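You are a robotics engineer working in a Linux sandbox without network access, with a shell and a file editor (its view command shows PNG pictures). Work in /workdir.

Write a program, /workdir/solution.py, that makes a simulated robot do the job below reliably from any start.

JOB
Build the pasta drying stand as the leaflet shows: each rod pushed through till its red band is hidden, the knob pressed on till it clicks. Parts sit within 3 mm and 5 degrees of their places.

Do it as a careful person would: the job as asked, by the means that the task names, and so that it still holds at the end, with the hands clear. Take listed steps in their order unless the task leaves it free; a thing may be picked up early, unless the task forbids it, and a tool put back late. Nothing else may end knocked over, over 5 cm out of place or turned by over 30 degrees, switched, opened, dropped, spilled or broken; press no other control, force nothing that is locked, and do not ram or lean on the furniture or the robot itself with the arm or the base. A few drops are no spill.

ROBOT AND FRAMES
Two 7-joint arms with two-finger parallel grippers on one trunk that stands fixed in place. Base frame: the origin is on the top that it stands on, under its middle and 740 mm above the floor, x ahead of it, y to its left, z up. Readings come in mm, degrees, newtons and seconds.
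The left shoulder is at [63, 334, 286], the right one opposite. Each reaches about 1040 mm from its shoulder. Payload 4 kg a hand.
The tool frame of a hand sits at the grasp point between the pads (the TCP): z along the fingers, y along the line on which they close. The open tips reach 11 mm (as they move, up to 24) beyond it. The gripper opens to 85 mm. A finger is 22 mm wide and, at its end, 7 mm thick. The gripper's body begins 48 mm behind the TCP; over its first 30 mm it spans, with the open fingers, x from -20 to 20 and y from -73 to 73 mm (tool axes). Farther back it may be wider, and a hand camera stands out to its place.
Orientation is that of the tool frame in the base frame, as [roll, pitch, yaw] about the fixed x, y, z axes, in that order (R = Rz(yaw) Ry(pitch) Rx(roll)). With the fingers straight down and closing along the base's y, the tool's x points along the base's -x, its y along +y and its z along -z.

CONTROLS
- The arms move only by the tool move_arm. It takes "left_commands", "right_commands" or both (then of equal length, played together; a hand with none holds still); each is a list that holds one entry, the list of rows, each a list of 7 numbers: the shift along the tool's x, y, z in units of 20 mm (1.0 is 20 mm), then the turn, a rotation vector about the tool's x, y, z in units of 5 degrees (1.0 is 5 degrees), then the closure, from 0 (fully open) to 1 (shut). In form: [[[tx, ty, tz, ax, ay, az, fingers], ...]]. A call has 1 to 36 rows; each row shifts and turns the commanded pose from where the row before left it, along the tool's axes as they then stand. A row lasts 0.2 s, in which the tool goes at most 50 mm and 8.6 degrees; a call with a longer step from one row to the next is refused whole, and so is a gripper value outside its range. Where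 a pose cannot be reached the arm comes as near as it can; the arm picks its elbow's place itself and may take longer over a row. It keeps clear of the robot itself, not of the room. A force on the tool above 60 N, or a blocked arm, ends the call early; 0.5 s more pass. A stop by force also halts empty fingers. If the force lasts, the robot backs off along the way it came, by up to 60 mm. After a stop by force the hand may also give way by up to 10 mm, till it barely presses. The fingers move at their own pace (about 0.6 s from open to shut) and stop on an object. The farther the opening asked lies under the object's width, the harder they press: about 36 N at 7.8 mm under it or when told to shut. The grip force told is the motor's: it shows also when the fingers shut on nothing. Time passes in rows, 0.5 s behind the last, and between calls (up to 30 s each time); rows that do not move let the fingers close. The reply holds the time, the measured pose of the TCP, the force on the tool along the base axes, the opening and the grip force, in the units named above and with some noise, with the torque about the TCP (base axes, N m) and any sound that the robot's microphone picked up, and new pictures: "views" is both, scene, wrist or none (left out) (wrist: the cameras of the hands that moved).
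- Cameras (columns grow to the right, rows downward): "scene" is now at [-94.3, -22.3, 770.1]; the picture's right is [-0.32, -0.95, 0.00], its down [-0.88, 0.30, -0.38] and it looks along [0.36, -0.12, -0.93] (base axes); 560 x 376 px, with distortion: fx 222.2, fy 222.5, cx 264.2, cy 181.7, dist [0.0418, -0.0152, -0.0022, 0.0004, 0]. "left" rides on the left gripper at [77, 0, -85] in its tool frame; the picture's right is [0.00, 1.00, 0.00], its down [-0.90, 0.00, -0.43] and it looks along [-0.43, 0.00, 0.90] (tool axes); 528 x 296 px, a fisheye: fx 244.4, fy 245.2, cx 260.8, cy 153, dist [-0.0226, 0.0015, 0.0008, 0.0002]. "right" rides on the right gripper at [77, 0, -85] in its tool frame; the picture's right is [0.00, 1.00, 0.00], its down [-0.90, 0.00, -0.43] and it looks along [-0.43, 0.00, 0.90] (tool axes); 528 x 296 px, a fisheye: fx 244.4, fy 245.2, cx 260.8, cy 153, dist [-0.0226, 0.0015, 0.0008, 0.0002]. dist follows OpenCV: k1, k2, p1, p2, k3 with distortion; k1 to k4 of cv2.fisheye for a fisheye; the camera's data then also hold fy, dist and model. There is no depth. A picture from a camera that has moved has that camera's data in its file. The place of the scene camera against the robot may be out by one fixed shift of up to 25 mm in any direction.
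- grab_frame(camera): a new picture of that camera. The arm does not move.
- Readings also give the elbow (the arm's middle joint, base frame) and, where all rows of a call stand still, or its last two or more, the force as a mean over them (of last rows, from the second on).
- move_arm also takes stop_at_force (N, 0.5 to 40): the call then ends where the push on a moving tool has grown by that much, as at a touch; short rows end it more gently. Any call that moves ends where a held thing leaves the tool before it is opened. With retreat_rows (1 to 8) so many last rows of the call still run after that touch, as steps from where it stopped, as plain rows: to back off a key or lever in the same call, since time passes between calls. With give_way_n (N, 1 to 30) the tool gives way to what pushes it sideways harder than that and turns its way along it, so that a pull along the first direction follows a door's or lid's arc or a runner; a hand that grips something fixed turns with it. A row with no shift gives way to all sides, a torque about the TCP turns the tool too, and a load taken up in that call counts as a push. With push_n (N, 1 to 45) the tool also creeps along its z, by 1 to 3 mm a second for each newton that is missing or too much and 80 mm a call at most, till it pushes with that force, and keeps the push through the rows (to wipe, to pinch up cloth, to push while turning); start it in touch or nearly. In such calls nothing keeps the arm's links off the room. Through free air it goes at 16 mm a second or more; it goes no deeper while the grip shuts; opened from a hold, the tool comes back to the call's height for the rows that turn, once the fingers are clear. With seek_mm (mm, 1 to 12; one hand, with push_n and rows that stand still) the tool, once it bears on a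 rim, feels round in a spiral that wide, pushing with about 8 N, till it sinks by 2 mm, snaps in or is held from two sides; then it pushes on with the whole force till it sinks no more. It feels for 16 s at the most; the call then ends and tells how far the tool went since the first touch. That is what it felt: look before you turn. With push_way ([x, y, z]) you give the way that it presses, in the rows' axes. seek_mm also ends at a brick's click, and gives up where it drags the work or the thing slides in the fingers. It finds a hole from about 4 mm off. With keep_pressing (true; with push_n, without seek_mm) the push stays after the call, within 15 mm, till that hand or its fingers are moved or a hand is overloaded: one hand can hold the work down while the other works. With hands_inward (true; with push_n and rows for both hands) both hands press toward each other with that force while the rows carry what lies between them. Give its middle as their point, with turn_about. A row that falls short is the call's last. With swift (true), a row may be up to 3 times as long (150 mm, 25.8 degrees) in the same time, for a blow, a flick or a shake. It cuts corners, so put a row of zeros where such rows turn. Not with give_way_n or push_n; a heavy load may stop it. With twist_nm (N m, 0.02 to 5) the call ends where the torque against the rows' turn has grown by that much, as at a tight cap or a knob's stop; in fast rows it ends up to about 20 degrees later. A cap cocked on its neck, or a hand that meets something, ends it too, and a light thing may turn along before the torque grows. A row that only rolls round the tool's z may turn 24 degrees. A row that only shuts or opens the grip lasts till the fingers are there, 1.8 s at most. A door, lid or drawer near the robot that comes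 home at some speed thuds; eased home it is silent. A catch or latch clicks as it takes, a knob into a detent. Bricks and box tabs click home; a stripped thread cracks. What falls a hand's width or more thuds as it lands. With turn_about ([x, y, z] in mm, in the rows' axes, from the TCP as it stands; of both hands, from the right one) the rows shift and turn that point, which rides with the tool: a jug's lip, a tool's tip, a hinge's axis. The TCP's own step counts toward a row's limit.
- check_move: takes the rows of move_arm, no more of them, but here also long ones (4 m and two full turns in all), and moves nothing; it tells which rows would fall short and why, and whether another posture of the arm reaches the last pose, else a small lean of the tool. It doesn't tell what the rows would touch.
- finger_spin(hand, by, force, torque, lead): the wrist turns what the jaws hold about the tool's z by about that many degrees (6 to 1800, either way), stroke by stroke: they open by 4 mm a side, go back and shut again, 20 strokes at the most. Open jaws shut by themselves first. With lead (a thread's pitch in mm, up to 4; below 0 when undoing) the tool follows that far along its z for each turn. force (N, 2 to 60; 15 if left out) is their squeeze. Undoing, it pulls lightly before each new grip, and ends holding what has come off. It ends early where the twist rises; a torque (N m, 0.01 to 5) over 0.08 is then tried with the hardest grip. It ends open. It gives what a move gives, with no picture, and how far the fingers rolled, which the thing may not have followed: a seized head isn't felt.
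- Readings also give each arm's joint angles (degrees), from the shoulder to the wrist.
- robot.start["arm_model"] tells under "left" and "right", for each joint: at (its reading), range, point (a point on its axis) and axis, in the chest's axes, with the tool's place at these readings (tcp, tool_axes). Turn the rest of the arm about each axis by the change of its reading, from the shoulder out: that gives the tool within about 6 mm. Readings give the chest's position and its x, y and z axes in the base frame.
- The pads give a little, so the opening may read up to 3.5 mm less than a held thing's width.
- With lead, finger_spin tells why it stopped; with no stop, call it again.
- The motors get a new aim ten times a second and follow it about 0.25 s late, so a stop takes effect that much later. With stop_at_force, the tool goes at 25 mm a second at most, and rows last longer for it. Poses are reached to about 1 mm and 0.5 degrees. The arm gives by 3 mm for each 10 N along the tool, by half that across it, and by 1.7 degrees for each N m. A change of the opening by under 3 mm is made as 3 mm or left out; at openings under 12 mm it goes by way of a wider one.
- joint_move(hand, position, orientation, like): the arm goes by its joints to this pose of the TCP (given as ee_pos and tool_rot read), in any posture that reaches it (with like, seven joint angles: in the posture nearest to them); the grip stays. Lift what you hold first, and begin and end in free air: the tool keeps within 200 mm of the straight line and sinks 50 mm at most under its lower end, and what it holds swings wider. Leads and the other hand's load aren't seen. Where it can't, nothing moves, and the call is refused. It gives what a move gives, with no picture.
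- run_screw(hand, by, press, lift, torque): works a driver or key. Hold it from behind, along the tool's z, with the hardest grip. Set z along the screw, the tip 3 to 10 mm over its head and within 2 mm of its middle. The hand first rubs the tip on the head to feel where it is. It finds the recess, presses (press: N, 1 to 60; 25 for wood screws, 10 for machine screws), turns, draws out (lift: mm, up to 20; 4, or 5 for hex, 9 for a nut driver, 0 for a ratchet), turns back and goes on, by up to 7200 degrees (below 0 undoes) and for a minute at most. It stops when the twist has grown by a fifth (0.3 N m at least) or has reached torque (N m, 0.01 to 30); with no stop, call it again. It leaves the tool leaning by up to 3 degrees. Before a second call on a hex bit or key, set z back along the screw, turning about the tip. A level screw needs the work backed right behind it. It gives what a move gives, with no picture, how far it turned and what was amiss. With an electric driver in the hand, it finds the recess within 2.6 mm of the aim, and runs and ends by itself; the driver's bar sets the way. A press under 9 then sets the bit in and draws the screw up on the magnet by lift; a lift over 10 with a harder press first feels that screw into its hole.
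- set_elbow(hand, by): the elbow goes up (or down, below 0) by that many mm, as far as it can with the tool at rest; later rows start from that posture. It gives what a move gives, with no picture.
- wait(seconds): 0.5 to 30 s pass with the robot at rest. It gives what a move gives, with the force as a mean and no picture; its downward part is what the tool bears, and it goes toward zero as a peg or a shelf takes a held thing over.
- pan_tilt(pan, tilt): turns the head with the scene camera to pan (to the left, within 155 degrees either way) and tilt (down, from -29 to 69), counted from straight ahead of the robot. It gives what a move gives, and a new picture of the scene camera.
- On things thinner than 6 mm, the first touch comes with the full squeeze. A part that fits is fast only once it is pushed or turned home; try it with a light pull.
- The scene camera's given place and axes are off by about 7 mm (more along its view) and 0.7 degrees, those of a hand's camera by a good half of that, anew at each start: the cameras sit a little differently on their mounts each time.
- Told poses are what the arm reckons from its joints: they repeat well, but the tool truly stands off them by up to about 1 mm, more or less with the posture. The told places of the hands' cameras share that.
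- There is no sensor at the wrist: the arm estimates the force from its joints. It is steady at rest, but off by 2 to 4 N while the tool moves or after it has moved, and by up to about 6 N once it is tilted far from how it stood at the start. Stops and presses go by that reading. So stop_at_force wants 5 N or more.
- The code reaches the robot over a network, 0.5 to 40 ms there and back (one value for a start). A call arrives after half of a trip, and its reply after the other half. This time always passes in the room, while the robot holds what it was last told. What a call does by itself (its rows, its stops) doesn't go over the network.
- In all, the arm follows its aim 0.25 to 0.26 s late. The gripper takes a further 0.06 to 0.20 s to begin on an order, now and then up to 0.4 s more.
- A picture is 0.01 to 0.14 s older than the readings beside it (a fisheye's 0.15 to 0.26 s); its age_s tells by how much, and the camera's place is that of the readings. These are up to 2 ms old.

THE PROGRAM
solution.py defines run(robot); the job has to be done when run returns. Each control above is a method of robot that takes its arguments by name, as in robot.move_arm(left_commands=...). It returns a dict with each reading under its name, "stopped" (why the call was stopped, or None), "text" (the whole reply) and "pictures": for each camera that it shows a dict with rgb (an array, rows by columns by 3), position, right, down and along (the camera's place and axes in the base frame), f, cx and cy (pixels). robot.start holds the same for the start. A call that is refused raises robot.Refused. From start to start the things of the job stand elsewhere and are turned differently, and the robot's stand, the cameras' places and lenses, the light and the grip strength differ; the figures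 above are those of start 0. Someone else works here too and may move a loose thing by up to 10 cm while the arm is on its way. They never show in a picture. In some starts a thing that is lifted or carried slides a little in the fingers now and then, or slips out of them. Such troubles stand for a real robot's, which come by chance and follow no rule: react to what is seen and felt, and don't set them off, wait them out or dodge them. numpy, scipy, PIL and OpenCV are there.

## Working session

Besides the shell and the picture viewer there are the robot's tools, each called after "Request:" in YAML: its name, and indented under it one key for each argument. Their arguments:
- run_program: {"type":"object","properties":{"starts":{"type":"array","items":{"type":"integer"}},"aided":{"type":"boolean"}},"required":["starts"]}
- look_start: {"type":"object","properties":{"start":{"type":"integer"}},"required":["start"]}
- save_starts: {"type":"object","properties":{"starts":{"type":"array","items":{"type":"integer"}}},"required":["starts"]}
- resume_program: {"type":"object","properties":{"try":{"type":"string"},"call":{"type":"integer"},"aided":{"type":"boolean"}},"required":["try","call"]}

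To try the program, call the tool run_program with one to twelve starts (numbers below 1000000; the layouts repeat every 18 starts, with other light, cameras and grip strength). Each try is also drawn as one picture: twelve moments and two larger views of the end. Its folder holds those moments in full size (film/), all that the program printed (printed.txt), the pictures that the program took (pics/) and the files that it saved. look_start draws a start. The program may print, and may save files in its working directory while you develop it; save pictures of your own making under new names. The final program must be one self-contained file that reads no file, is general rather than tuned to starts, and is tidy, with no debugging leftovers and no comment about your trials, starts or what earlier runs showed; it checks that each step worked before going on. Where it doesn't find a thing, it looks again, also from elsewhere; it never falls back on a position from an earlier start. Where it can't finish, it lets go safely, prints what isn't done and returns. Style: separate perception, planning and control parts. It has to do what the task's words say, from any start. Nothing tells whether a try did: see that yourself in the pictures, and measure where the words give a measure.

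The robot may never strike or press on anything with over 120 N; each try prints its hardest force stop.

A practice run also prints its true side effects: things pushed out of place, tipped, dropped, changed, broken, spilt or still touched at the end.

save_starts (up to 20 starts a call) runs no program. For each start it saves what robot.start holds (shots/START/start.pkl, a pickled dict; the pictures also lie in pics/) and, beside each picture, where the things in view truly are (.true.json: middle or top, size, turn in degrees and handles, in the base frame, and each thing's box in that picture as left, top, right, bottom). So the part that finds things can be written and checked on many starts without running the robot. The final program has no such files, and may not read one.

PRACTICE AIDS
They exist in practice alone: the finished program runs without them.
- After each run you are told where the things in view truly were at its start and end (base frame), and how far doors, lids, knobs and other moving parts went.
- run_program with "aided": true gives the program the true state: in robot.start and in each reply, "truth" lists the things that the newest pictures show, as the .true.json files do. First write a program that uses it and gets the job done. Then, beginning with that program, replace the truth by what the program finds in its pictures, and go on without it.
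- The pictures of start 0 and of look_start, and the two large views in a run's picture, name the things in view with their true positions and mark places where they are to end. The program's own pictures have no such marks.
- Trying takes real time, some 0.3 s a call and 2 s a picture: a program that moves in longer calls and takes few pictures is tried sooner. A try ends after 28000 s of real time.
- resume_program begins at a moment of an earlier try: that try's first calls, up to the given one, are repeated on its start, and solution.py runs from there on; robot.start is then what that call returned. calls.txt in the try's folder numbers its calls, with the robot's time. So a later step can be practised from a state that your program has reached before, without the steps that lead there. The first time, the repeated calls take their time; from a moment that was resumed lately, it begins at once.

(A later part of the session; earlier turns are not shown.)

View /workdir/tmp/m.png

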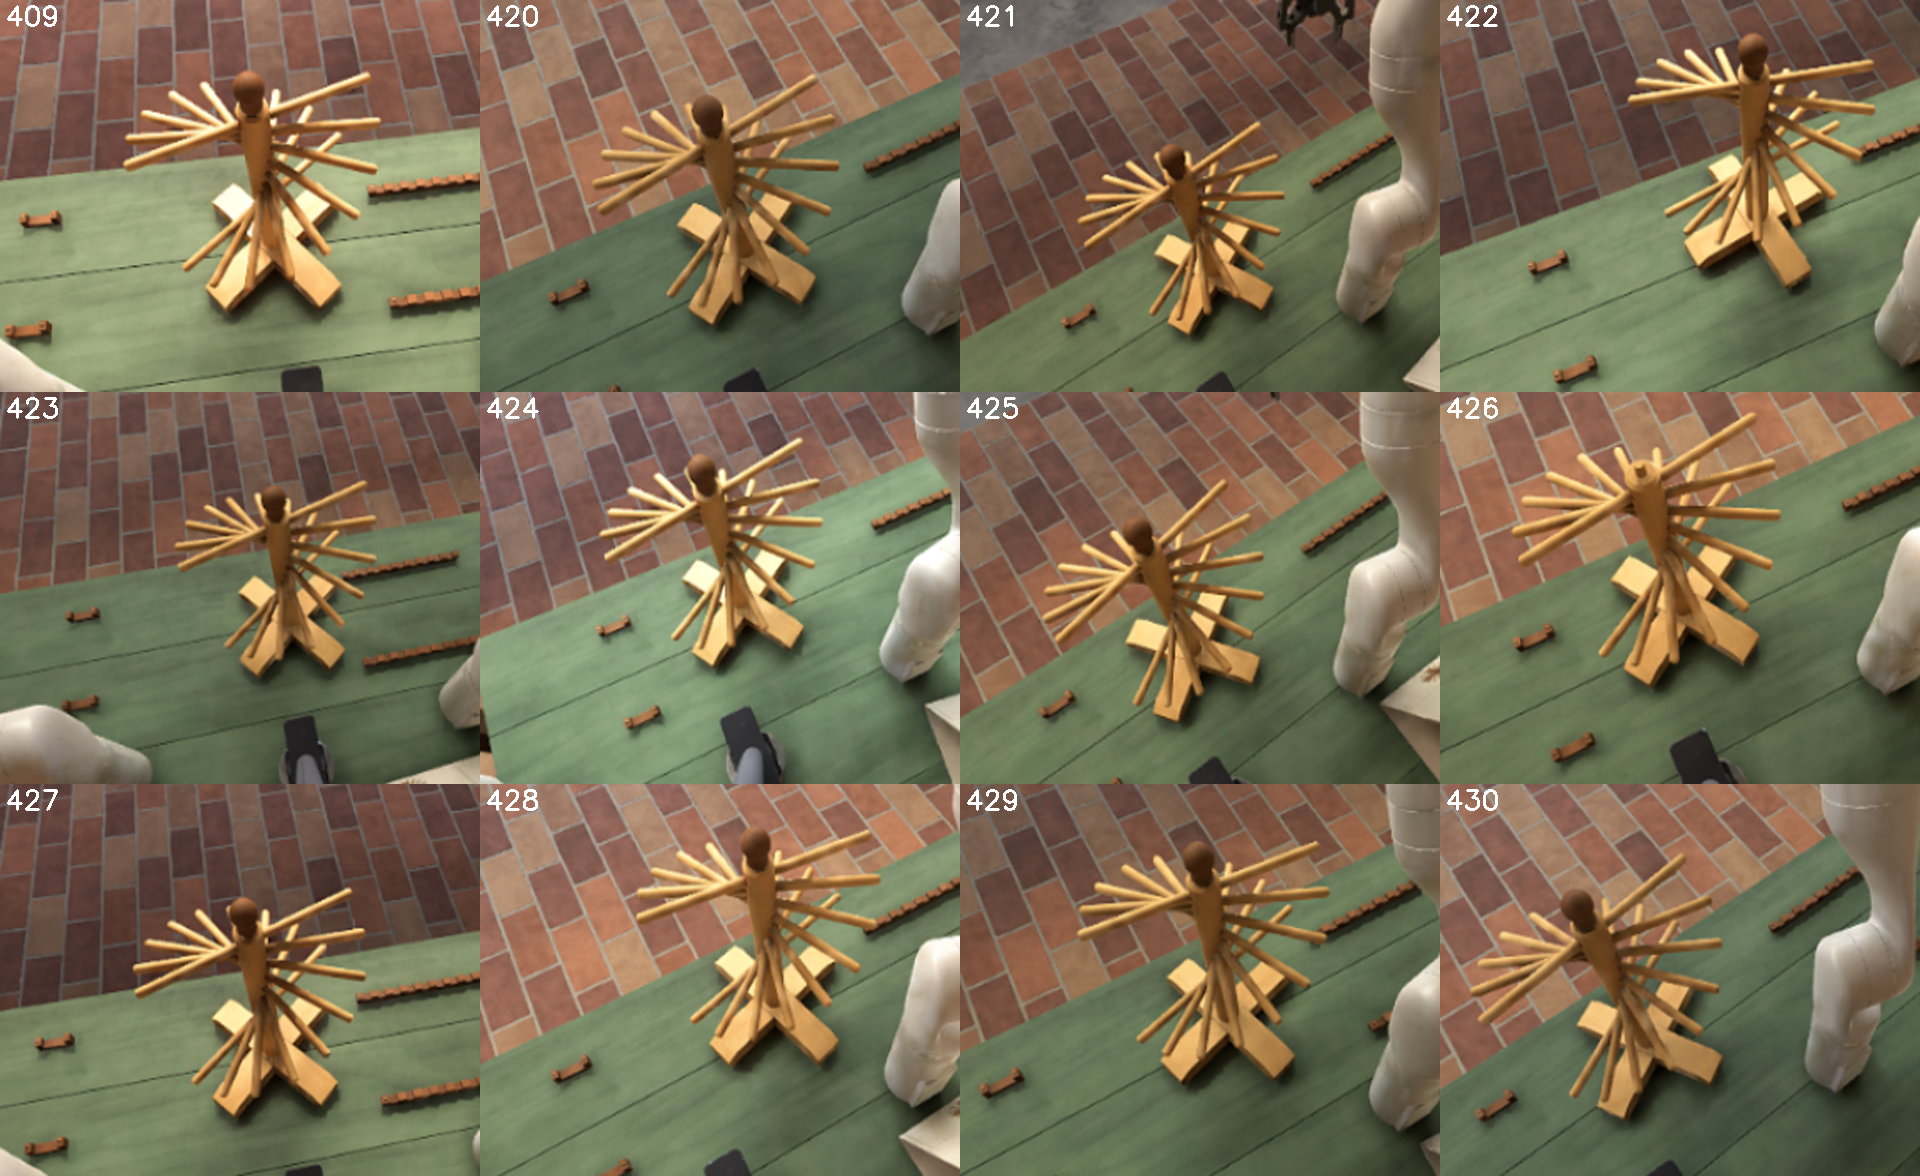

